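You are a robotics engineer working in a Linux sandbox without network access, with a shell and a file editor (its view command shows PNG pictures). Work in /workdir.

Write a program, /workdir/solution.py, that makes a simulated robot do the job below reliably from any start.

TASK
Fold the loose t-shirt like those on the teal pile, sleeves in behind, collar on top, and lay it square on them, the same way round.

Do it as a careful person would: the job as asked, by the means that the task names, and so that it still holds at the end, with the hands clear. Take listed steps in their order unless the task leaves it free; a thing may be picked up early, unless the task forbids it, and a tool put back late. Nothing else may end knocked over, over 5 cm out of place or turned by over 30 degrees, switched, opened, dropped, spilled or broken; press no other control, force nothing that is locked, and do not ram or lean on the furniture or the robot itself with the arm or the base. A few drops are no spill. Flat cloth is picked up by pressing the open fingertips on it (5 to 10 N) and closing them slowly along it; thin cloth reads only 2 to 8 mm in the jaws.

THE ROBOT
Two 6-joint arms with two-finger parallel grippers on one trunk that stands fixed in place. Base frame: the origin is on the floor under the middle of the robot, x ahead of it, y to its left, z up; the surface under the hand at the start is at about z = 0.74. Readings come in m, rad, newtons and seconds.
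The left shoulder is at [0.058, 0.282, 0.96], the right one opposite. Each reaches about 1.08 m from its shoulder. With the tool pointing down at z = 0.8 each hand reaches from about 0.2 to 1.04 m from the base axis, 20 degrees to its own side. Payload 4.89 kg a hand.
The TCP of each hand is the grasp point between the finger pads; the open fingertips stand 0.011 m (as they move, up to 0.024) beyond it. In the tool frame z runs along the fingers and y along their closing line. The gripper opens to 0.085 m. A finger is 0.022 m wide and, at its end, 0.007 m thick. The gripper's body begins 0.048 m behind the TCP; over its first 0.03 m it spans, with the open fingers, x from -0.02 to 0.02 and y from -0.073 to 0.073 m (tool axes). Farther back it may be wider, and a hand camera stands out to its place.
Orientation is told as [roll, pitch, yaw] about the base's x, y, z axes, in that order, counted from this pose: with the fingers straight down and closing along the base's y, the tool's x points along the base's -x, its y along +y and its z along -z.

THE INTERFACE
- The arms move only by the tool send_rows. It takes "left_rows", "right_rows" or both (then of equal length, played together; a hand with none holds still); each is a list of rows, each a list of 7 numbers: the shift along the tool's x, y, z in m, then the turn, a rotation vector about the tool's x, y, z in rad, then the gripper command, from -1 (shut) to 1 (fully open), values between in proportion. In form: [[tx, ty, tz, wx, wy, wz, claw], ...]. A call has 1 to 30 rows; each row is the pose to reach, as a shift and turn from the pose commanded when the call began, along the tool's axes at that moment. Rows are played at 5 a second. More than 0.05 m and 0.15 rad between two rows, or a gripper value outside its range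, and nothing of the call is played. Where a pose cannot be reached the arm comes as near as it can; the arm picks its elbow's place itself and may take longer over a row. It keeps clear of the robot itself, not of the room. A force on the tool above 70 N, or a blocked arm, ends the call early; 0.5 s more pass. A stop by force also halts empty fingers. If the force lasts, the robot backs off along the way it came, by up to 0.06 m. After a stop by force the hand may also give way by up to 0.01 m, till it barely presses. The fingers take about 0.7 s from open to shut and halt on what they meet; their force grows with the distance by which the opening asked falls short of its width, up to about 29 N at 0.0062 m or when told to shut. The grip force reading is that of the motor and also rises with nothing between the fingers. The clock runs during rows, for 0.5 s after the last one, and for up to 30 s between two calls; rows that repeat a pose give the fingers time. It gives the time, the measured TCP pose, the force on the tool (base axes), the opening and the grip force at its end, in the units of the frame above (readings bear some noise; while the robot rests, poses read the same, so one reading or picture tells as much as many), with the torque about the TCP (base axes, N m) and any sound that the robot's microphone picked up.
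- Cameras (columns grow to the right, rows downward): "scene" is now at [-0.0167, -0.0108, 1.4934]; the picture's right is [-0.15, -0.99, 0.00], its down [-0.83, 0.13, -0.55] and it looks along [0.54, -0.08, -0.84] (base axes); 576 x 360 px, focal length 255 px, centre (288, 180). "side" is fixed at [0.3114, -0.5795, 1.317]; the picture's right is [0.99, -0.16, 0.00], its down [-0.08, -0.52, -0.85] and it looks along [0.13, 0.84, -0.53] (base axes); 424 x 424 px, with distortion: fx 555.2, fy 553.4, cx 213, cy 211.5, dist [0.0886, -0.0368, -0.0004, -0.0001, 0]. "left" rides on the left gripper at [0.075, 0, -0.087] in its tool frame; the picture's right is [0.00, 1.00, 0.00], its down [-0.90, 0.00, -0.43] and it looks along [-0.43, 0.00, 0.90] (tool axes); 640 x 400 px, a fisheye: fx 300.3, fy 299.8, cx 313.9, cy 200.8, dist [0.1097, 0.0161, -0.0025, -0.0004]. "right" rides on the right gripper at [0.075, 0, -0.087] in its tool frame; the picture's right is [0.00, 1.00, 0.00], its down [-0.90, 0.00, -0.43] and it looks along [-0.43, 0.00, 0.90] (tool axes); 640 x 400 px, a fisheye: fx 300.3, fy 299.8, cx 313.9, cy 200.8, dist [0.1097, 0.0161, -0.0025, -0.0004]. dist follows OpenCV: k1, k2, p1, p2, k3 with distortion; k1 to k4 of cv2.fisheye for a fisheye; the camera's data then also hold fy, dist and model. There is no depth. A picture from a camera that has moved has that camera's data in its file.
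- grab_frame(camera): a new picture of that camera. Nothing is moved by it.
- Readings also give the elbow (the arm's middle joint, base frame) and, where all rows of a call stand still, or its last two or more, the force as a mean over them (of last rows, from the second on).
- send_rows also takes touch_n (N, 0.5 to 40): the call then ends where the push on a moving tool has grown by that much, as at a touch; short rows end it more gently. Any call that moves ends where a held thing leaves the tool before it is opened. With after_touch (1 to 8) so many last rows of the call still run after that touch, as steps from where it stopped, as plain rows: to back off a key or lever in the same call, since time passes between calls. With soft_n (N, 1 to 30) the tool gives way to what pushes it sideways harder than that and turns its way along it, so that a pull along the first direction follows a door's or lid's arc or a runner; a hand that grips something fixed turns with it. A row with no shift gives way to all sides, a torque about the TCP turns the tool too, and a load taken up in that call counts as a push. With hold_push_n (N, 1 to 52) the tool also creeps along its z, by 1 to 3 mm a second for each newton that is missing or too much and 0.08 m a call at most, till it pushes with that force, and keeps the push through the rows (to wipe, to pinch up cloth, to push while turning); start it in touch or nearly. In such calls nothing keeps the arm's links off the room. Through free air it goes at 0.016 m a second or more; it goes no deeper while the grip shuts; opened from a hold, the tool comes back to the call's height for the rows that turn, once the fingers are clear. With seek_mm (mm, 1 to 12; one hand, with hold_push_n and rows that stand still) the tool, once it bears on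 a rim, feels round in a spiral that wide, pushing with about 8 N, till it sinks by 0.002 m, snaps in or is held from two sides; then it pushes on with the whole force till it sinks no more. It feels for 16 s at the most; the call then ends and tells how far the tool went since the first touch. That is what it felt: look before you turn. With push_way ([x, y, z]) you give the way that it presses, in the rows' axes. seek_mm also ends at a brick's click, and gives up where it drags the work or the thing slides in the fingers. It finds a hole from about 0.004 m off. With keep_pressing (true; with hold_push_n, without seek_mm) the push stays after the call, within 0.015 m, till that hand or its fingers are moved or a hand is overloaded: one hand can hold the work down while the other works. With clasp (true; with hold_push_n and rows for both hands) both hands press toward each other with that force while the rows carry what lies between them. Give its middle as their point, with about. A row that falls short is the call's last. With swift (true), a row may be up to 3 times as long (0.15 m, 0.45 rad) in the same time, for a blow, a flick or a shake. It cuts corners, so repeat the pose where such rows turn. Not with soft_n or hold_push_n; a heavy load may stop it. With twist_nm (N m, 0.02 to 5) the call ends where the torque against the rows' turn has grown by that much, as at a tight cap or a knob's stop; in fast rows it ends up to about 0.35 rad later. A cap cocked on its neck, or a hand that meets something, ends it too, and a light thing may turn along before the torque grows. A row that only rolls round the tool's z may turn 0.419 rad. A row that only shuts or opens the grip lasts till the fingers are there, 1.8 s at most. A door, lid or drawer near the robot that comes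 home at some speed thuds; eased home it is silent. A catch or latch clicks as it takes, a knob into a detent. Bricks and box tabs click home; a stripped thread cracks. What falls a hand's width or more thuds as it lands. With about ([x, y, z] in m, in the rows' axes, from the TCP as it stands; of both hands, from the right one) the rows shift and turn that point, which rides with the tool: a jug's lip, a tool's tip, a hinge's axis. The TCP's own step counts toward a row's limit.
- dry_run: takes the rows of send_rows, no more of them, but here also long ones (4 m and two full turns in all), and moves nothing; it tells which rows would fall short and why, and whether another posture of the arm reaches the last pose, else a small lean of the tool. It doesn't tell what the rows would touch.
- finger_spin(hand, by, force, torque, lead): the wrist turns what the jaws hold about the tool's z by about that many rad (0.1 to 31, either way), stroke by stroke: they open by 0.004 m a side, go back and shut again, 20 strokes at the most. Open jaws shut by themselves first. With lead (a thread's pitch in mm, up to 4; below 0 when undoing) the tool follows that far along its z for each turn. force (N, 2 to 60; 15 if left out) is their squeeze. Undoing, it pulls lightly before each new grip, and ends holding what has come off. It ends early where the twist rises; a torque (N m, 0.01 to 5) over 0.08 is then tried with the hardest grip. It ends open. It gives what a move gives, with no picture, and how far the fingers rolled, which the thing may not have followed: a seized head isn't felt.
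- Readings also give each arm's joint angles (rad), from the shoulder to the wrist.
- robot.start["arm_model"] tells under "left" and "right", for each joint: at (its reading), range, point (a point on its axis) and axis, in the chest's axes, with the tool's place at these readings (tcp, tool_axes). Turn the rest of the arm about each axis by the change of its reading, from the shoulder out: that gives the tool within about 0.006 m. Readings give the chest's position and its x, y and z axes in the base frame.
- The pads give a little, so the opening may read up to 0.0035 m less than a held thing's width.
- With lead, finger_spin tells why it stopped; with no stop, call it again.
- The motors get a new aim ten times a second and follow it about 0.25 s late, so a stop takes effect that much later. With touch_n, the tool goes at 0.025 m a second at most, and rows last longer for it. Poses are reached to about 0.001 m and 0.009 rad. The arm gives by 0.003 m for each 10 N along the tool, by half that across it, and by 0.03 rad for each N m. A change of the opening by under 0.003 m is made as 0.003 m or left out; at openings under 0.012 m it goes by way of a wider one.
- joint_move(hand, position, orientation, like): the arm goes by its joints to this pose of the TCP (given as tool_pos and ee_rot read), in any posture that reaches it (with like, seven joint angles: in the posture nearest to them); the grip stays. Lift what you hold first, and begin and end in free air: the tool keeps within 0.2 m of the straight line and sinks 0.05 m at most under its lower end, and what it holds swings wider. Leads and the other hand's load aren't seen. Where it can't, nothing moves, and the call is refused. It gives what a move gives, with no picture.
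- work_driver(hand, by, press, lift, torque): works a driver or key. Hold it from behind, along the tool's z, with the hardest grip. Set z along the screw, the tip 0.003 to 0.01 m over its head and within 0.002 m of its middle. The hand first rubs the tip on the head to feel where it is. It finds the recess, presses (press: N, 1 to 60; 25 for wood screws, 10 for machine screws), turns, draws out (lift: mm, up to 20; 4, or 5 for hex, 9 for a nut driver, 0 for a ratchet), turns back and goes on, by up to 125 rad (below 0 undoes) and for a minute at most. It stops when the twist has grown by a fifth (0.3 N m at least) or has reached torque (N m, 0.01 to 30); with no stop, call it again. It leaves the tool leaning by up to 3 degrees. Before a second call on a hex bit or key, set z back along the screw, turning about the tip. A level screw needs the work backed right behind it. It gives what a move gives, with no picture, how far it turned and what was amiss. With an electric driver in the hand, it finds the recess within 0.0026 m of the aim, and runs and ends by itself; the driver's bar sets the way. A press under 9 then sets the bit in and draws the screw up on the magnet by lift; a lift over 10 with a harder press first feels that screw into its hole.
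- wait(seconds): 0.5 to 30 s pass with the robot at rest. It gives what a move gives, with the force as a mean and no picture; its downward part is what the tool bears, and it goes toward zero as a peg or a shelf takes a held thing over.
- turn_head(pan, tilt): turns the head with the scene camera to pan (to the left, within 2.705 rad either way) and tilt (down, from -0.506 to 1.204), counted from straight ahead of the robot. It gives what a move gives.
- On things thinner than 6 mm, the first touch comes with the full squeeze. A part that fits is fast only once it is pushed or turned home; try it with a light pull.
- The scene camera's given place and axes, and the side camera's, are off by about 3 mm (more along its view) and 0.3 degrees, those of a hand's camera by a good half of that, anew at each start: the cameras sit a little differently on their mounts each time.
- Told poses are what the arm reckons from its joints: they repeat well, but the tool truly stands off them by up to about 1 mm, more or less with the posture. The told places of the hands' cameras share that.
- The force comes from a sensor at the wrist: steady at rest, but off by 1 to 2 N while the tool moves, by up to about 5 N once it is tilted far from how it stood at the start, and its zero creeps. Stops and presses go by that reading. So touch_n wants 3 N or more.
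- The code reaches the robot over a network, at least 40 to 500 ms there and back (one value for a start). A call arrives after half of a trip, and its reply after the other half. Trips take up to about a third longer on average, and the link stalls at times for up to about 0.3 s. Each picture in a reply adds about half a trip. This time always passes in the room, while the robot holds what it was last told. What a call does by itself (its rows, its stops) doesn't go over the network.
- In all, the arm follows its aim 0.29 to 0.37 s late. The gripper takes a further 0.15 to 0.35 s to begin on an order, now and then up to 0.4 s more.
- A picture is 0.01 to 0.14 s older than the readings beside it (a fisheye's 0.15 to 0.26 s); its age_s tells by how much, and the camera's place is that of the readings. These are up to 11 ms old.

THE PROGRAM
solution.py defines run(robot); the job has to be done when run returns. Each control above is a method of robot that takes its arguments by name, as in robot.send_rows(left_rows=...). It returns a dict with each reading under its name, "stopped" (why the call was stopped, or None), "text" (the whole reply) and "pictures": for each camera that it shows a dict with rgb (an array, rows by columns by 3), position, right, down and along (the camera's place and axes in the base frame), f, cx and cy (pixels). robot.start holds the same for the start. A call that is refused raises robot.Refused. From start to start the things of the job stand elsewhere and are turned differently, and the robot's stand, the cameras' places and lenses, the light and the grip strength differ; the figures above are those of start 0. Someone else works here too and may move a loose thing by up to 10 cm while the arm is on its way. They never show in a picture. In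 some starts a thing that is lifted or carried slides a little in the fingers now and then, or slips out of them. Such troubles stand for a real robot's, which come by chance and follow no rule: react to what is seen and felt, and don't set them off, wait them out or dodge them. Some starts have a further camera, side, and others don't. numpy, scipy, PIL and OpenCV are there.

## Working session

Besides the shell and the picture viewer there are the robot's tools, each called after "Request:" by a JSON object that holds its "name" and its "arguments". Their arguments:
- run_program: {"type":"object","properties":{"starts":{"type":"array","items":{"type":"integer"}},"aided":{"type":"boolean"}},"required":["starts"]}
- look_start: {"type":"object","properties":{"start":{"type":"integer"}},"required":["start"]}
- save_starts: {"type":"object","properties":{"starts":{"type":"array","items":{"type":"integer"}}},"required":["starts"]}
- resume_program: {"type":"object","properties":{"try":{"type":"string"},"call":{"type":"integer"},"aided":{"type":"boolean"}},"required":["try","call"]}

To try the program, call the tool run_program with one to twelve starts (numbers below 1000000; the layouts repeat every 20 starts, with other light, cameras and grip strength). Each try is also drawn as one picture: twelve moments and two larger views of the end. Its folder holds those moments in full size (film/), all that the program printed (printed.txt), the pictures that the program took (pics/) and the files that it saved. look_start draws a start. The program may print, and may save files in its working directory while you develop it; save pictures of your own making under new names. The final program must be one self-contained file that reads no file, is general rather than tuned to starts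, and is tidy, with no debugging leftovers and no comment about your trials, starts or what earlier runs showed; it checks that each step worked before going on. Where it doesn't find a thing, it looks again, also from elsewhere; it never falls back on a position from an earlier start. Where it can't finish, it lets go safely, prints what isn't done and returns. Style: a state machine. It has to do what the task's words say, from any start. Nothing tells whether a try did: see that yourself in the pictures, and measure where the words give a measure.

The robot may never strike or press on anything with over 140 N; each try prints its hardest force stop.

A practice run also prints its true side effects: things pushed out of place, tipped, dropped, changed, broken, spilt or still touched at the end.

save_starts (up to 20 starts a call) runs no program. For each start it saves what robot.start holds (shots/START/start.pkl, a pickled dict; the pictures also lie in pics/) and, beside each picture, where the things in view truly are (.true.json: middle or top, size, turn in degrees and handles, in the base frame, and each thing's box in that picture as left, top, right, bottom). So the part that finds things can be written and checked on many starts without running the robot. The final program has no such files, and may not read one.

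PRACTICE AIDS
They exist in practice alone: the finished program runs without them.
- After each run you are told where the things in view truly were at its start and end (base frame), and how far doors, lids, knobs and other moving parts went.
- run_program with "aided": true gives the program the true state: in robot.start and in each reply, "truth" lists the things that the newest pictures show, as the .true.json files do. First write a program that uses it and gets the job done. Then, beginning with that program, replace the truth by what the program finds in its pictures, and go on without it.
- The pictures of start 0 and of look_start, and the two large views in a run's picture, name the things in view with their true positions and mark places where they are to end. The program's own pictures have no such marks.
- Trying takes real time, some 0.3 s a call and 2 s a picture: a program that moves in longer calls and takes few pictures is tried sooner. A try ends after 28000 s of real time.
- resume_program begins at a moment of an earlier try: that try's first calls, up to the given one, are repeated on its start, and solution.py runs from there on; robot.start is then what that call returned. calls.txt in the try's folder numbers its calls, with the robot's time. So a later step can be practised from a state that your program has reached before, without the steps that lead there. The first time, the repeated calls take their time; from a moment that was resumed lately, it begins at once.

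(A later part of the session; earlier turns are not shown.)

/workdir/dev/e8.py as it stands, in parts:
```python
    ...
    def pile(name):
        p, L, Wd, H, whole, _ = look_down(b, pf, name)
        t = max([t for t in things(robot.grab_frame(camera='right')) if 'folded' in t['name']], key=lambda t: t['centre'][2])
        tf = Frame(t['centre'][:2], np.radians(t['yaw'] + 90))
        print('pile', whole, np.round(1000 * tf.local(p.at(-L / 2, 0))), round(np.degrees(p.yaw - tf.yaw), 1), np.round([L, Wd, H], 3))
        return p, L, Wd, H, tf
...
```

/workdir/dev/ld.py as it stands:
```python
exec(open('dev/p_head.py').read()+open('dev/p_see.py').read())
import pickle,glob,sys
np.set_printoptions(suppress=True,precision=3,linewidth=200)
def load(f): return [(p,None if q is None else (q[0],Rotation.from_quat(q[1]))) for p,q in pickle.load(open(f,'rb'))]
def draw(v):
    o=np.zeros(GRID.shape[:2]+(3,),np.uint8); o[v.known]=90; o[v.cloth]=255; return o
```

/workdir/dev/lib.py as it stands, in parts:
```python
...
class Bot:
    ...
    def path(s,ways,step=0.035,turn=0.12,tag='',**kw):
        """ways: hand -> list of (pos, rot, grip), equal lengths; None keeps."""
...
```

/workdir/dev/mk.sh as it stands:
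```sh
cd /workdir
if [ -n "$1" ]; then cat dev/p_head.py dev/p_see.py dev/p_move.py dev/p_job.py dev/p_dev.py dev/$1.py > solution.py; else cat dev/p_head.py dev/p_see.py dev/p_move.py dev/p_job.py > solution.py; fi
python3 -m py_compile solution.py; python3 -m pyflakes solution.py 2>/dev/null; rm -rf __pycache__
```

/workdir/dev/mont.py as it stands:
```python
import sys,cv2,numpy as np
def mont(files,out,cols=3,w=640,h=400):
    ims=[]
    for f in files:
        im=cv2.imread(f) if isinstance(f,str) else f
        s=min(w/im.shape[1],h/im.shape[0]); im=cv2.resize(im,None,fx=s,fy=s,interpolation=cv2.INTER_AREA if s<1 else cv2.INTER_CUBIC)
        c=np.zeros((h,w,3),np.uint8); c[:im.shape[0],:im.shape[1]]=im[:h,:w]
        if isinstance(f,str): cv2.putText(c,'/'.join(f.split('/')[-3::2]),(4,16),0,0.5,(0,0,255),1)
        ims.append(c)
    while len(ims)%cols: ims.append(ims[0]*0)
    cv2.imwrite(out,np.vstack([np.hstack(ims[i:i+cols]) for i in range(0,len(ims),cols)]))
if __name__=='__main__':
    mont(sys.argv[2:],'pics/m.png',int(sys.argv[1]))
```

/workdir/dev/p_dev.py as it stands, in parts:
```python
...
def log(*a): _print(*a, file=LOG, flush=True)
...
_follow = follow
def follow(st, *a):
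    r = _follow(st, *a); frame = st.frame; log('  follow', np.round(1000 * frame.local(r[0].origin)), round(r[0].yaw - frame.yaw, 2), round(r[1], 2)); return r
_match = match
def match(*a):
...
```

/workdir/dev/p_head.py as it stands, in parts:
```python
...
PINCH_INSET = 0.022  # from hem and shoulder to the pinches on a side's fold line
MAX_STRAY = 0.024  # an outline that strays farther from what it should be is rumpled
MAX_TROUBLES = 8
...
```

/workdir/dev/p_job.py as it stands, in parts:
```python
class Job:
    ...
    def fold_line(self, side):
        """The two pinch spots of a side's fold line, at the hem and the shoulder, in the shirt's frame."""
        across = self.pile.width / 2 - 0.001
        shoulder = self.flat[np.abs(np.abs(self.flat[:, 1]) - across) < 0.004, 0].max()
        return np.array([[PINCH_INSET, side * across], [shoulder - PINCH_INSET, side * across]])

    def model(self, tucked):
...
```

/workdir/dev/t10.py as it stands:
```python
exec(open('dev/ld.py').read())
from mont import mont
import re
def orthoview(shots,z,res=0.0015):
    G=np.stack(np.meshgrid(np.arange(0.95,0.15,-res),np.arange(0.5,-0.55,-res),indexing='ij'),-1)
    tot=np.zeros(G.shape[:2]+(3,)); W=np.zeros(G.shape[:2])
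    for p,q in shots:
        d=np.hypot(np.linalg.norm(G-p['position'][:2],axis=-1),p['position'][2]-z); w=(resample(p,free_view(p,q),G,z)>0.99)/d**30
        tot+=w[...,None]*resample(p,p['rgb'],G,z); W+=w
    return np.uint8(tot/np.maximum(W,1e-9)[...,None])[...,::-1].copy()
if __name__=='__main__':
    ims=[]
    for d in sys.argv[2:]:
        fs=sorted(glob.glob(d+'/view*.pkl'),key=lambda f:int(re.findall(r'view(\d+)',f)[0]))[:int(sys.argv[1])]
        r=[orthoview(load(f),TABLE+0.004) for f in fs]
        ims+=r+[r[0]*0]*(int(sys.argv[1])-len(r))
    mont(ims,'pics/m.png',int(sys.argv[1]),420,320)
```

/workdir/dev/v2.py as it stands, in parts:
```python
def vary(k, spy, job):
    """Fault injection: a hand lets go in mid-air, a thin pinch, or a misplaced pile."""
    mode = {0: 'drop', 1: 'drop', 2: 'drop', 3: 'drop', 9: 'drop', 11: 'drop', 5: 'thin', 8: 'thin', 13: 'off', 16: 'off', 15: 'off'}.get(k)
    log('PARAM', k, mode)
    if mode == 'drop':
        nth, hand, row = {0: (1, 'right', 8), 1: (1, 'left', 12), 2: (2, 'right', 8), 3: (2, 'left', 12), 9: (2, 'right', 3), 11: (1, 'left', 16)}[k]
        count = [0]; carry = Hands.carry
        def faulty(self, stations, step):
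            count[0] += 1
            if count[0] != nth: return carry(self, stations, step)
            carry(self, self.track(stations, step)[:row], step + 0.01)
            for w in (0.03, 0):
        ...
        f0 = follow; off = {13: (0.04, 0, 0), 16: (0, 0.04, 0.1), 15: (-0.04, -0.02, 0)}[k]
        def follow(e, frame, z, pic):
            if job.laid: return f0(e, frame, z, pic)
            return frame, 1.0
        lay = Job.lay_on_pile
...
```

View /workdir/pics/m.png

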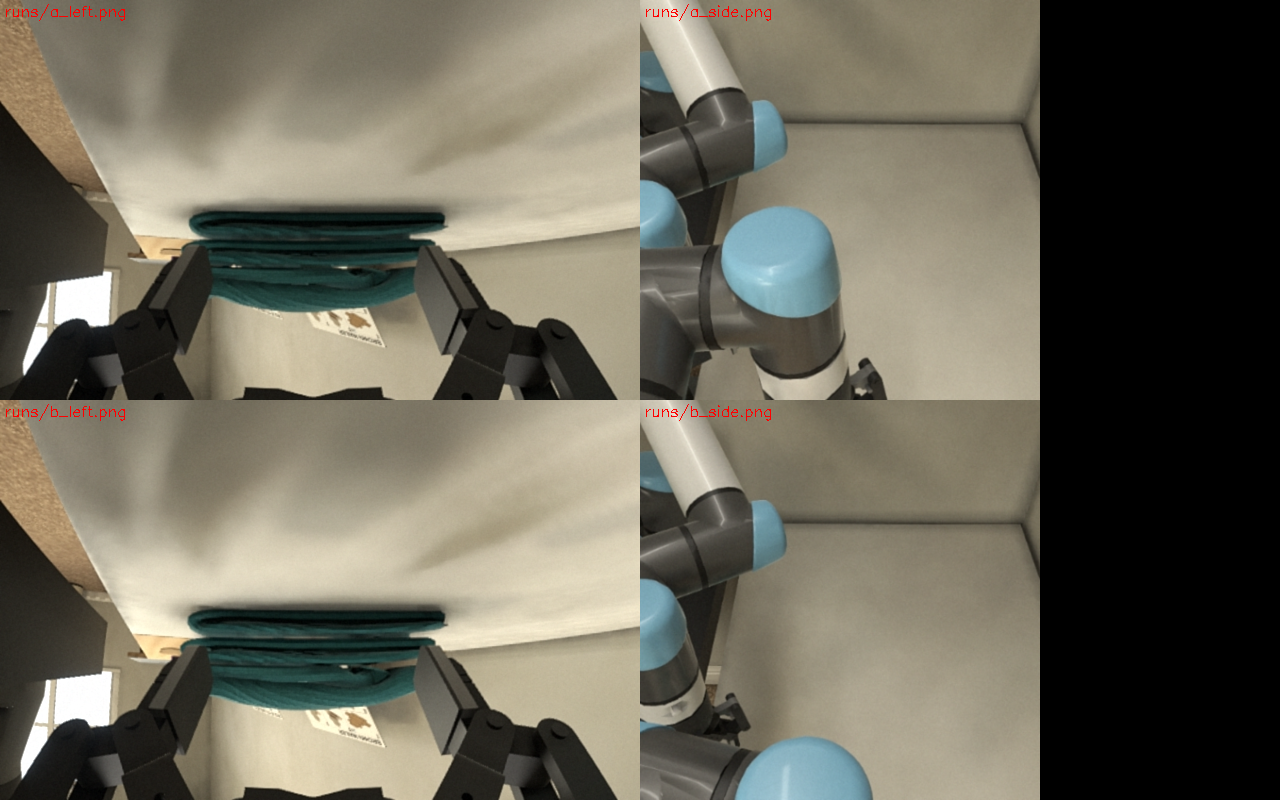

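```bash
cd /workdir; python3 - <<'EOF'
def sub(f,a,b):
    s=open(f).read(); assert s.count(a)==1,(f,a,s.count(a)); open(f,'w').write(s.replace(a,b))
J='dev/p_job.py'; H='dev/p_head.py'; V='dev/v2.py'
sub(J,'''        across = self.pile.width / 2 - 0.001
        shoulder = self.flat[np.abs(np.abs(self.flat[:, 1]) - across) < 0.004, 0].max()
        return np.array([[PINCH_INSET, side * across], [shoulder - PINCH_INSET, side * across]])
''','''        across = self.pile.width / 2
        shoulder = self.flat[np.abs(np.abs(self.flat[:, 1]) - across + TAPER) < 0.004, 0].max()
        return np.array([[PINCH_INSET, side * across], [shoulder - PINCH_INSET, side * (across - TAPER)]])
''')
sub(H,'MAX_STRAY =','TAPER = 0.005  # a fold line runs this far inward toward the shoulder, which spreads as it is laid on the pile\nMAX_STRAY =')
sub(V,'''        def follow(e, frame, z, pic):
            if job.laid: return f0(e, frame, z, pic)
            return frame, 1.0''','''        def follow(st, *a):
            if job.laid: return f0(st, *a)
            return st.frame, 1.0''')
sub(V,"log('PARAM', k, mode)","log('PARAM', k, mode); spy.verbose = mode == 'drop'")
sub(V,"9: 'drop', 11: 'drop', 5: 'thin', 8: 'thin',","5: 'thin',")
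EOF
sh dev/mk.sh v2
```

```text
(no output)
```

Request:
{"name": "run_program", "arguments": {"starts": [60,61,62,63,65,73,75,76,87,92,99,84], "aided": true}}

```text
start 60: the program ran to its end; ended at 161 s after 97 calls; force stops 0; side effects: none; picture: runs/016_start60/film.png
truly, at the start (base frame, m): teal t-shirt middle [0.539, -0.014, 0.742], its own corners (two of the hem, then the upper outer ends) [[0.309, 0.154, 0.742], [0.306, -0.179, 0.742], [0.652, -0.267, 0.743], [0.656, 0.237, 0.743]], the middle of its top edge [0.742, -0.015, 0.742], 100% lying open; folded teal t-shirt middle [0.374, -0.401, 0.771], turned -61.0 degrees; folded teal t-shirt middle [0.376, -0.393, 0.75], turned -63.0 degrees
truly, at the end (base frame, m): teal t-shirt middle [0.363, -0.409, 0.795], its own corners (two of the hem, then the upper outer ends) [[0.427, -0.331, 0.783], [0.482, -0.414, 0.788], [0.367, -0.356, 0.797], [0.419, -0.437, 0.794]], the middle of its top edge [0.459, -0.349, 0.784], 27% lying open; folded teal t-shirt middle [0.372, -0.402, 0.771], turned -61.0 degrees; folded teal t-shirt middle [0.375, -0.393, 0.75], turned -64.0 degrees
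Trouble: injected
Trouble: the shirt lies rumpled
Done: the shirt lies folded on its pile.

start 61: the program ran to its end; ended at 66 s after 48 calls; force stops 0; side effects: none; picture: runs/016_start61/film.png
truly, at the start (base frame, m): teal t-shirt middle [0.506, 0.06, 0.742], its own corners (two of the hem, then the upper outer ends) [[0.255, 0.195, 0.742], [0.298, -0.135, 0.742], [0.653, -0.175, 0.743], [0.587, 0.325, 0.743]], the middle of its top edge [0.707, 0.086, 0.742], 100% lying open; folded teal t-shirt middle [0.366, -0.332, 0.771], turned -118.0 degrees; folded teal t-shirt middle [0.374, -0.329, 0.75], turned -120.0 degrees
truly, at the end (base frame, m): teal t-shirt middle [0.484, 0.015, 0.75], its own corners (two of the hem, then the upper outer ends) [[0.253, 0.087, 0.742], [0.269, -0.103, 0.742], [0.632, -0.155, 0.743], [0.593, 0.056, 0.741]], the middle of its top edge [0.663, 0.001, 0.746], 57% lying open; folded teal t-shirt middle [0.366, -0.332, 0.771], turned -118.0 degrees; folded teal t-shirt middle [0.374, -0.329, 0.75], turned -120.0 degrees
Trouble: injected
Trouble: the shirt lies rumpled
Trouble: the arms cannot reach the way that the cloth has to go
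Trouble: the shirt lies rumpled
Trouble: the arms cannot reach the way that the cloth has to go
Trouble: the shirt lies rumpled
Trouble: the arms cannot reach the way that the cloth has to go
Trouble: the shirt lies rumpled
Not done: folding the shirt and laying it on the pile (the shirt lies rumpled).

start 62: the program ran to its end; ended at 143 s after 89 calls; force stops 0; side effects: none; picture: runs/016_start62/film.png
truly, at the start (base frame, m): teal t-shirt middle [0.512, 0.069, 0.742], its own corners (two of the hem, then the upper outer ends) [[0.251, 0.184, 0.742], [0.321, -0.142, 0.742], [0.676, -0.153, 0.743], [0.571, 0.34, 0.743]], the middle of its top edge [0.71, 0.112, 0.742], 100% lying open; folded teal t-shirt middle [0.492, -0.442, 0.771], turned -99.0 degrees; folded teal t-shirt middle [0.498, -0.437, 0.75], turned -102.0 degrees
truly, at the end (base frame, m): teal t-shirt middle [0.472, 0.179, 0.748], its own corners (two of the hem, then the upper outer ends) [[0.227, 0.171, 0.742], [0.32, -0.004, 0.753], [0.665, 0.117, 0.742], [0.591, 0.132, 0.741]], the middle of its top edge [0.643, 0.244, 0.751], 53% lying open
Trouble: injected
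Trouble: the shirt lies rumpled
Trouble: the shirt lies rumpled
Trouble: the shirt lies rumpled
Trouble: the arms cannot reach the way that the cloth has to go
Trouble: the shirt lies rumpled
Trouble: the arms cannot reach the way that the cloth has to go
Trouble: the shirt lies rumpled
Not done: folding the shirt and laying it on the pile (the shirt lies rumpled).

start 63: the program ran to its end; ended at 290 s after 136 calls; force stops 0; side effects: none; picture: runs/016_start63/film.png
truly, at the start (base frame, m): teal t-shirt middle [0.478, 0.013, 0.742], its own corners (two of the hem, then the upper outer ends) [[0.23, 0.154, 0.742], [0.265, -0.177, 0.742], [0.619, -0.226, 0.743], [0.566, 0.276, 0.743]], the middle of its top edge [0.68, 0.034, 0.742], 100% lying open; folded teal t-shirt middle [0.484, -0.442, 0.771], turned -70.0 degrees; folded teal t-shirt middle [0.487, -0.434, 0.75], turned -72.0 degrees
truly, at the end (base frame, m): teal t-shirt middle [0.519, 0.224, 0.748], its own corners (two of the hem, then the upper outer ends) [[0.29, 0.306, 0.742], [0.308, 0.141, 0.742], [0.612, 0.038, 0.746], [0.623, 0.188, 0.741]], the middle of its top edge [0.717, 0.278, 0.743], 67% lying open
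Trouble: injected
Trouble: the shirt lies rumpled
Trouble: the shirt lies rumpled
Trouble: the shirt lies rumpled
Trouble: the shirt lies rumpled
Trouble: the shirt lies rumpled
Trouble: the shirt lies rumpled
Trouble: the arms cannot reach the way that the cloth has to go
Not done: folding the shirt and laying it on the pile (the arms cannot reach the way that the cloth has to go).

start 65: the program ran to its end; ended at 144 s after 83 calls; force stops 0; side effects: none; picture: runs/016_start65/film.png
truly, at the start (base frame, m): teal t-shirt middle [0.497, 0.13, 0.742], its own corners (two of the hem, then the upper outer ends) [[0.283, 0.319, 0.742], [0.25, -0.013, 0.742], [0.585, -0.131, 0.743], [0.636, 0.37, 0.743]], the middle of its top edge [0.699, 0.111, 0.742], 100% lying open; folded teal t-shirt middle [0.459, -0.355, 0.771], turned -56.0 degrees; folded teal t-shirt middle [0.461, -0.347, 0.75], turned -59.0 degrees
truly, at the end (base frame, m): teal t-shirt middle [0.447, -0.364, 0.795], its own corners (two of the hem, then the upper outer ends) [[0.497, -0.304, 0.788], [0.546, -0.358, 0.785], [0.46, -0.3, 0.798], [0.521, -0.353, 0.793]], the middle of its top edge [0.543, -0.302, 0.784], 29% lying open; folded teal t-shirt middle [0.459, -0.355, 0.771], turned -56.0 degrees; folded teal t-shirt middle [0.461, -0.347, 0.75], turned -59.0 degrees
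Done: the shirt lies folded on its pile.

start 73: the program ran to its end; ended at 157 s after 98 calls; force stops 0; side effects: none; picture: runs/016_start73/film.png
truly, at the start (base frame, m): teal t-shirt middle [0.481, 0.11, 0.742], its own corners (two of the hem, then the upper outer ends) [[0.26, 0.29, 0.742], [0.24, -0.043, 0.742], [0.581, -0.149, 0.743], [0.611, 0.355, 0.743]], the middle of its top edge [0.684, 0.098, 0.742], 100% lying open; folded teal t-shirt middle [0.522, -0.348, 0.771], turned -72.0 degrees; folded teal t-shirt middle [0.525, -0.341, 0.75], turned -75.0 degrees
truly, at the end (base frame, m): teal t-shirt middle [0.494, -0.356, 0.793], its own corners (two of the hem, then the upper outer ends) [[0.576, -0.311, 0.797], [0.593, -0.357, 0.793], [0.519, -0.29, 0.795], [0.536, -0.378, 0.79]], the middle of its top edge [0.595, -0.314, 0.788], 27% lying open; folded teal t-shirt middle [0.518, -0.35, 0.771], turned -72.0 degrees; folded teal t-shirt middle [0.524, -0.341, 0.75], turned -75.0 degrees
Trouble: the shirt does not lie square on its pile
Done: the shirt lies folded on its pile.

start 75: the program ran to its end; ended at 240 s after 141 calls; force stops 0; side effects: none; picture: runs/016_start75/film.png
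truly, at the start (base frame, m): teal t-shirt middle [0.504, 0.043, 0.742], its own corners (two of the hem, then the upper outer ends) [[0.266, 0.201, 0.742], [0.279, -0.132, 0.742], [0.628, -0.204, 0.743], [0.609, 0.3, 0.743]], the middle of its top edge [0.707, 0.051, 0.742], 100% lying open; folded teal t-shirt middle [0.562, -0.34, 0.771], turned -61.0 degrees; folded teal t-shirt middle [0.564, -0.332, 0.75], turned -64.0 degrees
truly, at the end (base frame, m): teal t-shirt middle [0.519, -0.388, 0.788], its own corners (two of the hem, then the upper outer ends) [[0.579, -0.314, 0.79], [0.619, -0.388, 0.786], [0.534, -0.329, 0.794], [0.547, -0.376, 0.786]], the middle of its top edge [0.618, -0.329, 0.783], 26% lying open; folded teal t-shirt middle [0.562, -0.34, 0.771], turned -61.0 degrees; folded teal t-shirt middle [0.564, -0.332, 0.75], turned -64.0 degrees; bead tin middle [0.41, -0.655, 0.749], turned -82.0 degrees; brown mailer left inner wall middle [0.405, -0.761, 0.741], turned to 0.0 degrees (shut 90.0, open 0.0); brown mailer left wall top middle [0.405, -0.795, 0.741], turned to 0.0 degrees (shut 90.0, open 0.0); brown mailer left outer wall middle [0.405, -0.83, 0.741], turned to -0.0 degrees (shut 90.0, open 0.0); brown mailer left back ear middle [0.489, -0.841, 0.741], turned to 0.0 degrees (shut 90.0, open 0.0); brown mailer left lid wing middle [0.575, -0.85, 0.741], turned to 0.0 degrees (shut 90.0, open 0.0); brown mailer left front ear middle [0.321, -0.841, 0.741], turned to -0.0 degrees (shut 90.0, open 0.0)
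truly, parts that move: brown mailer left inner wall turns from 90 (shut) to 0 (open) degrees: 0 at the start, 0 to 0 on the way, 0 at the end; brown mailer left wall top turns from 90 (shut) to 0 (open) degrees: 0 at the start, 0 to 0 on the way, 0 at the end; brown mailer left outer wall turns from 90 (shut) to 0 (open) degrees: -0 at the start, -0 to -0 on the way, -0 at the end; brown mailer left back ear turns from 90 (shut) to 0 (open) degrees: 0 at the start, 0 to 0 on the way, 0 at the end; brown mailer left lid wing turns from 90 (shut) to 0 (open) degrees: 0 at the start, 0 to 0 on the way, 0 at the end; brown mailer left front ear turns from 90 (shut) to 0 (open) degrees: -0 at the start, -0 to -0 on the way, -0 at the end
Trouble: the shirt does not lie square on its pile
Trouble: an arm fell short of its goal
Trouble: the shirt does not lie square on its pile
Trouble: an arm fell short of its goal
Trouble: the shirt does not lie square on its pile
Trouble: an arm fell short of its goal
Trouble: the shirt does not lie square on its pile
Trouble: an arm fell short of its goal
Not done: squaring the shirt on the pile (an arm fell short of its goal).

start 76: the program ran to its end; ended at 169 s after 99 calls; force stops 0; side effects: none; picture: runs/016_start76/film.png
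truly, at the start (base frame, m): teal t-shirt middle [0.545, 0.063, 0.742], its own corners (two of the hem, then the upper outer ends) [[0.305, 0.217, 0.742], [0.323, -0.116, 0.742], [0.674, -0.182, 0.743], [0.646, 0.322, 0.743]], the middle of its top edge [0.748, 0.075, 0.742], 100% lying open; folded teal t-shirt middle [0.516, -0.314, 0.771], turned -105.0 degrees; folded teal t-shirt middle [0.523, -0.31, 0.75], turned -107.0 degrees
truly, at the end (base frame, m): teal t-shirt middle [0.484, -0.304, 0.798], its own corners (two of the hem, then the upper outer ends) [[0.589, -0.281, 0.786], [0.546, -0.349, 0.794], [0.535, -0.256, 0.805], [0.523, -0.327, 0.793]], the middle of its top edge [0.586, -0.32, 0.783], 25% lying open; folded teal t-shirt middle [0.51, -0.32, 0.771], turned -105.0 degrees; folded teal t-shirt middle [0.52, -0.313, 0.75], turned -107.0 degrees
Trouble: the shirt does not lie square on its pile
Done: the shirt lies folded on its pile.

start 87: the program ran to its end; ended at 119 s after 75 calls; force stops 0; side effects: none; picture: runs/016_start87/film.png
truly, at the start (base frame, m): teal t-shirt middle [0.54, 0.176, 0.742], its own corners (two of the hem, then the upper outer ends) [[0.278, 0.29, 0.742], [0.349, -0.036, 0.742], [0.706, -0.046, 0.743], [0.598, 0.447, 0.743]], the middle of its top edge [0.738, 0.22, 0.742], 100% lying open; folded teal t-shirt middle [0.475, -0.292, 0.771], turned -70.0 degrees; folded teal t-shirt middle [0.478, -0.285, 0.75], turned -72.0 degrees
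truly, at the end (base frame, m): teal t-shirt middle [0.458, -0.298, 0.796], its own corners (two of the hem, then the upper outer ends) [[0.534, -0.235, 0.786], [0.559, -0.309, 0.792], [0.475, -0.232, 0.804], [0.5, -0.295, 0.794]], the middle of its top edge [0.564, -0.26, 0.783], 28% lying open; folded teal t-shirt middle [0.474, -0.293, 0.771], turned -70.0 degrees; folded teal t-shirt middle [0.478, -0.285, 0.75], turned -72.0 degrees
Done: the shirt lies folded on its pile.

start 92: the program ran to its end; ended at 129 s after 76 calls; force stops 0; side effects: none; picture: runs/016_start92/film.png
truly, at the start (base frame, m): teal t-shirt middle [0.514, -0.024, 0.742], its own corners (two of the hem, then the upper outer ends) [[0.276, 0.133, 0.742], [0.29, -0.2, 0.742], [0.64, -0.271, 0.743], [0.614, 0.232, 0.741]], the middle of its top edge [0.717, -0.014, 0.742], 100% lying open; folded teal t-shirt middle [0.365, -0.353, 0.771], turned -62.0 degrees; folded teal t-shirt middle [0.367, -0.345, 0.75], turned -65.0 degrees
truly, at the end (base frame, m): teal t-shirt middle [0.35, -0.362, 0.795], its own corners (two of the hem, then the upper outer ends) [[0.403, -0.299, 0.792], [0.467, -0.378, 0.786], [0.357, -0.298, 0.803], [0.407, -0.367, 0.791]], the middle of its top edge [0.455, -0.311, 0.783], 28% lying open; folded teal t-shirt middle [0.364, -0.354, 0.771], turned -62.0 degrees; folded teal t-shirt middle [0.367, -0.345, 0.75], turned -65.0 degrees
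truly, parts that move: brown mailer left inner wall turns from 90 (shut) to 0 (open) degrees: 0 at the start, 0 to 0 on the way, 0 at the end; brown mailer left wall top turns from 90 (shut) to 0 (open) degrees: 0 at the start, 0 to 0 on the way, 0 at the end; brown mailer left outer wall turns from 90 (shut) to 0 (open) degrees: -0 at the start, -0 to -0 on the way, -0 at the end
Done: the shirt lies folded on its pile.

start 99: the program ran to its end; ended at 134 s after 74 calls; force stops 0; side effects: none; picture: runs/016_start99/film.png
truly, at the start (base frame, m): teal t-shirt middle [0.457, 0.084, 0.742], its own corners (two of the hem, then the upper outer ends) [[0.205, 0.217, 0.742], [0.251, -0.113, 0.742], [0.605, -0.15, 0.743], [0.535, 0.349, 0.743]], the middle of its top edge [0.658, 0.112, 0.742], 100% lying open; folded teal t-shirt middle [0.417, -0.356, 0.771], turned -75.0 degrees; folded teal t-shirt middle [0.421, -0.348, 0.75], turned -77.0 degrees
truly, at the end (base frame, m): teal t-shirt middle [0.399, -0.359, 0.794], its own corners (two of the hem, then the upper outer ends) [[0.474, -0.304, 0.789], [0.501, -0.375, 0.792], [0.422, -0.295, 0.797], [0.46, -0.358, 0.788]], the middle of its top edge [0.51, -0.332, 0.783], 27% lying open; folded teal t-shirt middle [0.417, -0.356, 0.771], turned -74.0 degrees; folded teal t-shirt middle [0.421, -0.349, 0.75], turned -77.0 degrees
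Done: the shirt lies folded on its pile.

start 84: the program ran to its end; ended at 125 s after 75 calls; force stops 0; side effects: none; picture: runs/016_start84/film.png
truly, at the start (base frame, m): teal t-shirt middle [0.477, 0.009, 0.742], its own corners (two of the hem, then the upper outer ends) [[0.213, 0.118, 0.742], [0.29, -0.206, 0.742], [0.647, -0.209, 0.743], [0.53, 0.281, 0.743]], the middle of its top edge [0.674, 0.056, 0.742], 100% lying open; folded teal t-shirt middle [0.385, -0.423, 0.771], turned -79.0 degrees; folded teal t-shirt middle [0.389, -0.416, 0.75], turned -82.0 degrees
truly, at the end (base frame, m): teal t-shirt middle [0.371, -0.428, 0.795], its own corners (two of the hem, then the upper outer ends) [[0.441, -0.394, 0.787], [0.465, -0.477, 0.785], [0.413, -0.369, 0.799], [0.429, -0.423, 0.784]], the middle of its top edge [0.487, -0.411, 0.783], 29% lying open; folded teal t-shirt middle [0.384, -0.423, 0.771], turned -79.0 degrees; folded teal t-shirt middle [0.389, -0.416, 0.75], turned -82.0 degrees
truly, parts that move: brown mailer left inner wall turns from 90 (shut) to 0 (open) degrees: 0 at the start, 0 to 0 on the way, 0 at the end
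Done: the shirt lies folded on its pile.
```

```bash
cd /workdir; for d in runs/016_*; do echo "$d $(grep -E 'END' $d/log.txt | tail -1| sed 's/.*neck/neck/') $(grep pinch $d/log.txt | awk '{print $4}' | tr '\n' ' ')"; done; for s in 61 62 63 75; do echo == $s; grep -E '!!|dry' runs/016_start$s/log.txt | head -3 | cut -c1-420; done; for s in 73 76; do grep -E 'follow|END' runs/016_start$s/log.txt | cut -c1-200; done; python3 dev/t10.py 6 runs/016_start{60,61,62,63}; cp pics/m.png pics/m1.png; python3 - <<'EOF'
import sys,glob; sys.path.insert(0,'dev')
from mont import mont
mont(sorted(glob.glob('runs/016_*/end.png')),'pics/m.png',5,300,300)
EOF
```

```text
runs/016_start60 neck [216,4,44] hull [[8,78],[6,-80],[213,-82],[208,89]] top 0.819 0.27 4.26 4.32 3.79 8.22 
runs/016_start61  4.4 
runs/016_start62  4.26 4.43 6.53 7.14 
runs/016_start63  4.15 3.37 4.64 2.8 4.01 5.18 5.18 5.17 4.68 
runs/016_start65 neck [214,-3,44] hull [[-4,79],[2,-90],[210,-93],[202,104]] top 0.814 0.29 1.0 4.32 4.02 1.0 7.69 
runs/016_start73 neck [199,10,48] hull [[1,87],[0,-80],[182,-99],[179,103]] top 0.814 0.27 3.98 4.49 7.8 9.01 
runs/016_start75 neck [169,-18,43] hull [[-40,60],[-33,-97],[165,-108],[167,61]] top 0.814 0.26 4.06 4.56 7.63 
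runs/016_start76 neck [188,20,43] hull [[-4,-74],[192,-72],[171,117],[11,85]] top 0.827 0.25 4.04 4.19 8.33 8.61 
runs/016_start84 neck [218,-8,43] hull [[-2,85],[3,-85],[209,-94],[213,91]] top 0.817 0.29 4.22 4.66 8.08 
runs/016_start87 neck [210,0,43] hull [[0,83],[8,-82],[207,-86],[201,96]] top 0.817 0.28 4.1 4.09 7.93 
runs/016_start92 neck [215,-5,43] hull [[0,85],[6,-85],[208,-88],[211,84]] top 0.818 0.28 3.96 4.42 8.05 
runs/016_start99 neck [211,-3,43] hull [[-3,83],[0,-76],[205,-90],[199,95]] top 0.814 0.27 4.3 4.92 7.82 
== 61
  dry right hand would fall short: row 4, 5, 6 (row 4: joint 3 at its end (1 is at the shoulder); short by 0.111 m and 0.052 rad; another posture of the arm reaches the last pose)
  dry left hand would fall short: row 5 (row 5: the arm would meet the other arm; short by 0.038 m and 0.0 rad; another posture of the arm reaches the last pose) right hand would fall short: row 4, 5 (row 4: the arm would meet the other arm; short by 0.067 m and 0.0 rad; another posture of the arm reaches the last pose)
  dry right hand would fall short: row 4, 5, 6 (row 4: joint 3 at its end (1 is at the shoulder); short by 0.111 m and 0.052 rad; another posture of the arm reaches the last pose)
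== 62
  dry left hand would fall short: row 10, 11 (row 10: the arm would meet the other arm; short by 0.006 m and 0.0 rad; another posture of the arm reaches the last pose) right hand would fall short: row 11, 12 (row 11: the arm would meet the other arm; short by 0.021 m and 0.0 rad; another posture of the arm reaches the last pose)
  dry left hand would fall short: row 10, 11, 12 (row 10: the arm would meet the robot's body; short by 0.064 m and 0.0 rad; another posture of the arm reaches the last pose) right hand would fall short: row 10, 11, 12 (row 10: joint 3 at its end (1 is at the shoulder); short by 0.031 m and 0.0 rad; no clear posture reaches the last pose from here; it does with the tool turned by [0.506, 0.105, 0.0] rad
  dry left hand would fall short: row 10, 11, 12 (row 10: the arm would meet the other arm; short by 0.008 m and 0.0 rad; another posture of the arm reaches the last pose) right hand would fall short: row 11, 12 (row 11: the arm would meet the other arm; short by 0.021 m and 0.0 rad; another posture of the arm reaches the last pose)
== 63
  dry left hand would fall short: row 4 (row 4: joint 3 at its end (1 is at the shoulder); short by 0.012 m and 0.0 rad; another posture of the arm reaches the last pose)
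  dry right hand would fall short: row 12 (row 12: the arm would meet the other arm; short by 0.098 m and 0.14 rad; another posture of the arm reaches the last pose)
  dry left hand would fall short: row 1, 2, 9, 10, 11, 12 (row 1: the arm would meet the robot's body; short by 0.021 m and 0.105 rad; another posture of the arm reaches the last pose) right hand would fall short: row 1, 2, 3, 8, 9, 10, 11, 12 (row 1: joint 3 at its end (1 is at the shoulder); short by 0.063 m and 0.209 rad; no clear posture reaches the last pose from here)
== 75
  !! None ['left hand out of reach, approached as far as the arm can: row 13 (row 13: the arm would meet the other arm; short by 0.012 m and 0.017 rad)'] [[0.4286, -0.3516, 0.8981], [0.4875, -0.4795, 0.8966]]
  !! None ['left hand out of reach, approached as far as the arm can: row 13 (row 13: the arm would meet the other arm; short by 0.004 m and 0.0 rad)'] [[0.43, -0.3608, 0.9013], [0.487, -0.4785, 0.8978]]
  !! None ['left hand out of reach, approached as far as the arm can: row 1 (row 1: the arm would meet the other arm; short by 0.016 m and 0.0 rad)'] [[0.4301, -0.3604, 0.892], [0.4881, -0.478, 0.8737]]
END own [[240,33,48],[225,-44,50],[189,51,57],[173,-40,51]] neck [250,-2,38] hull [[41,82],[39,-78],[248,-87],[246,87]] top 0.813 0.28
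  follow [40. -3.] -0.02 0.93
  follow [-4. -0.] 0.02 0.98
END own [[182,19,57],[184,-30,53],[134,57,55],[123,-32,50]] neck [199,10,48] hull [[1,87],[0,-80],[182,-99],[179,103]] top 0.814 0.27
  follow [-22.   6.] 0.02 0.91
END own [[180,98,20],[188,29,52],[137,100,51],[158,42,53]] neck [217,48,49] hull [[9,-52],[217,-37],[194,134],[-6,112]] top 0.814 0.27
  follow [ 5. 41.] 0.08 0.93
  follow [-2. -6.] 0.0 0.98
END own [[181,58,46],[157,-19,54],[122,68,65],[129,-3,53]] neck [188,20,43] hull [[-4,-74],[192,-72],[171,117],[11,85]] top 0.827 0.25
  follow [-20.   7.] 0.06 0.85
```

View /workdir/pics/m1.png

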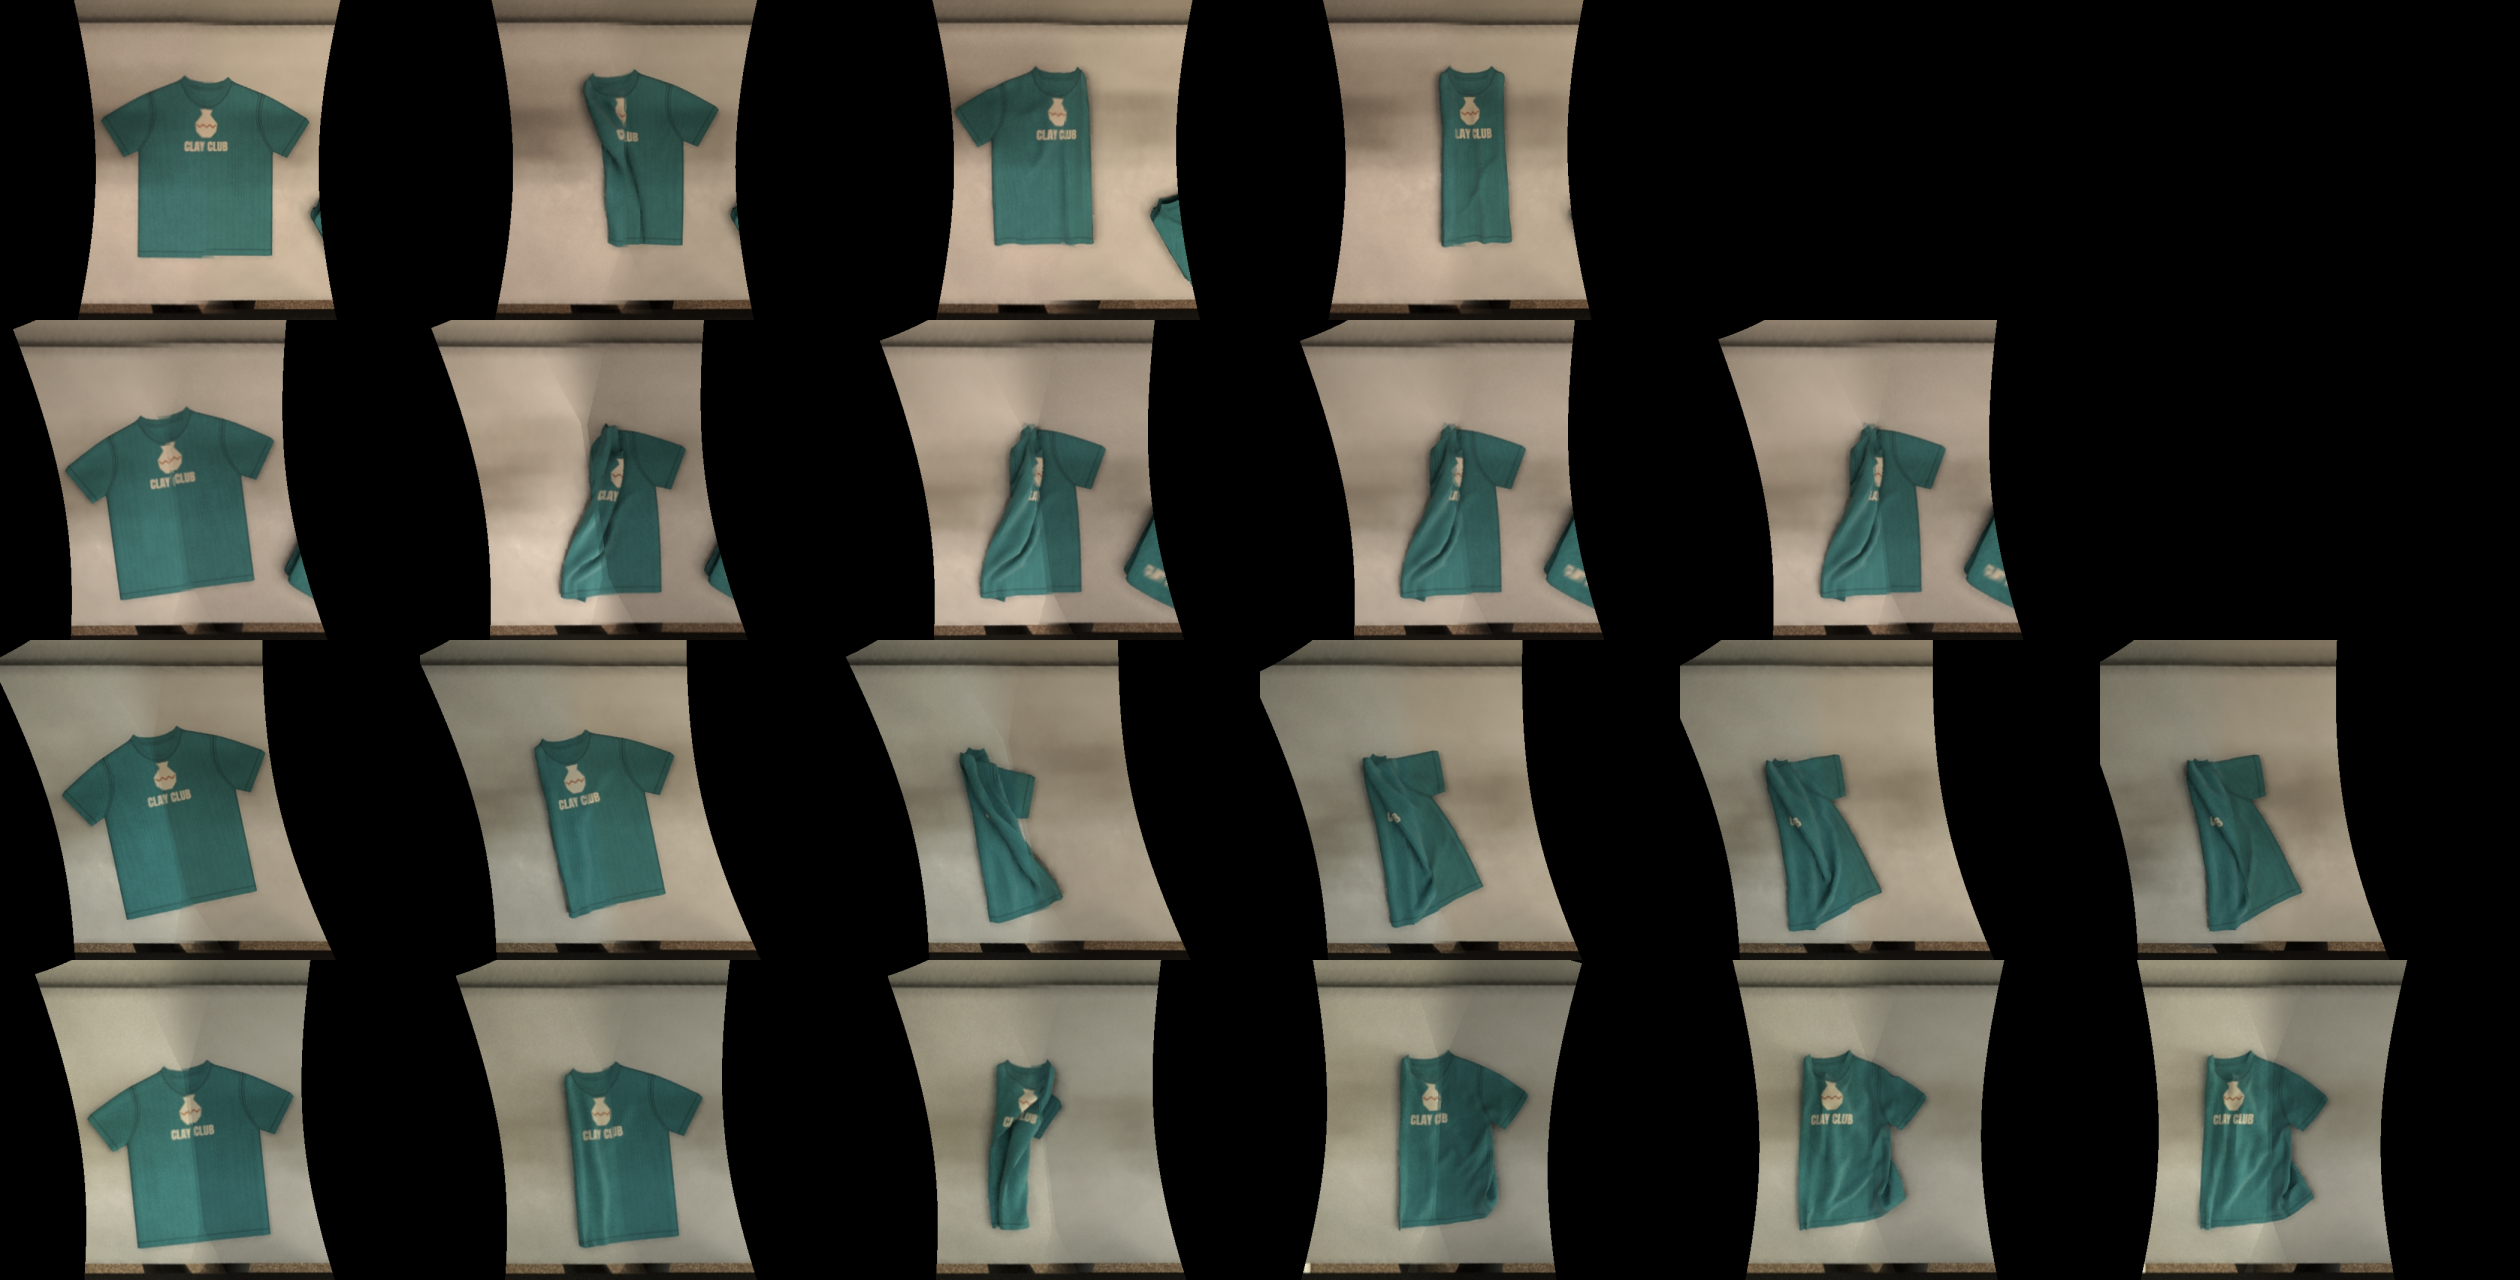

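View /workdir/pics/m.png

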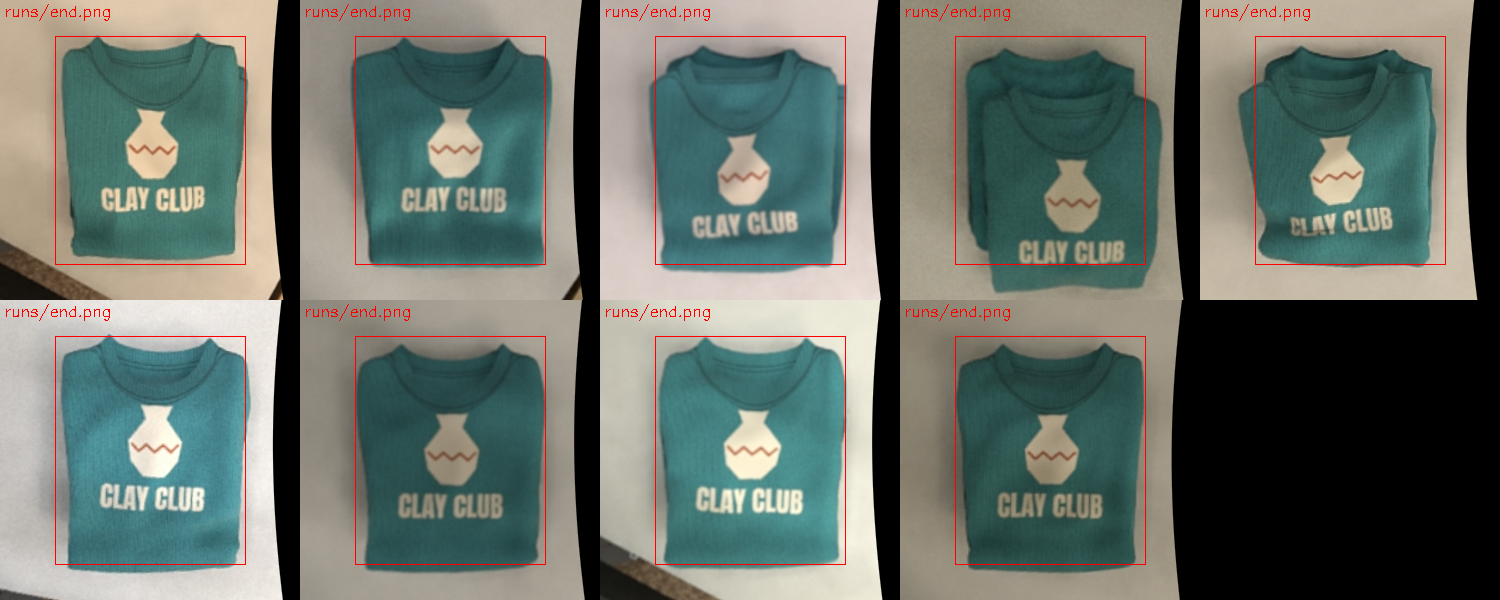

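```bash
cd /workdir; python3 - <<'EOF'
def sub(f,a,b):
    s=open(f).read(); assert s.count(a)==1,(f,a,s.count(a)); open(f,'w').write(s.replace(a,b))
J='dev/p_job.py'; H='dev/p_head.py'
sub(J,'across = self.pile.width / 2\n','across = self.pile.width / 2 + 0.003\n')
sub(H,'TAPER = 0.005','TAPER = 0.007')
EOF
sh dev/mk.sh v0
```

```text
(no output)
```

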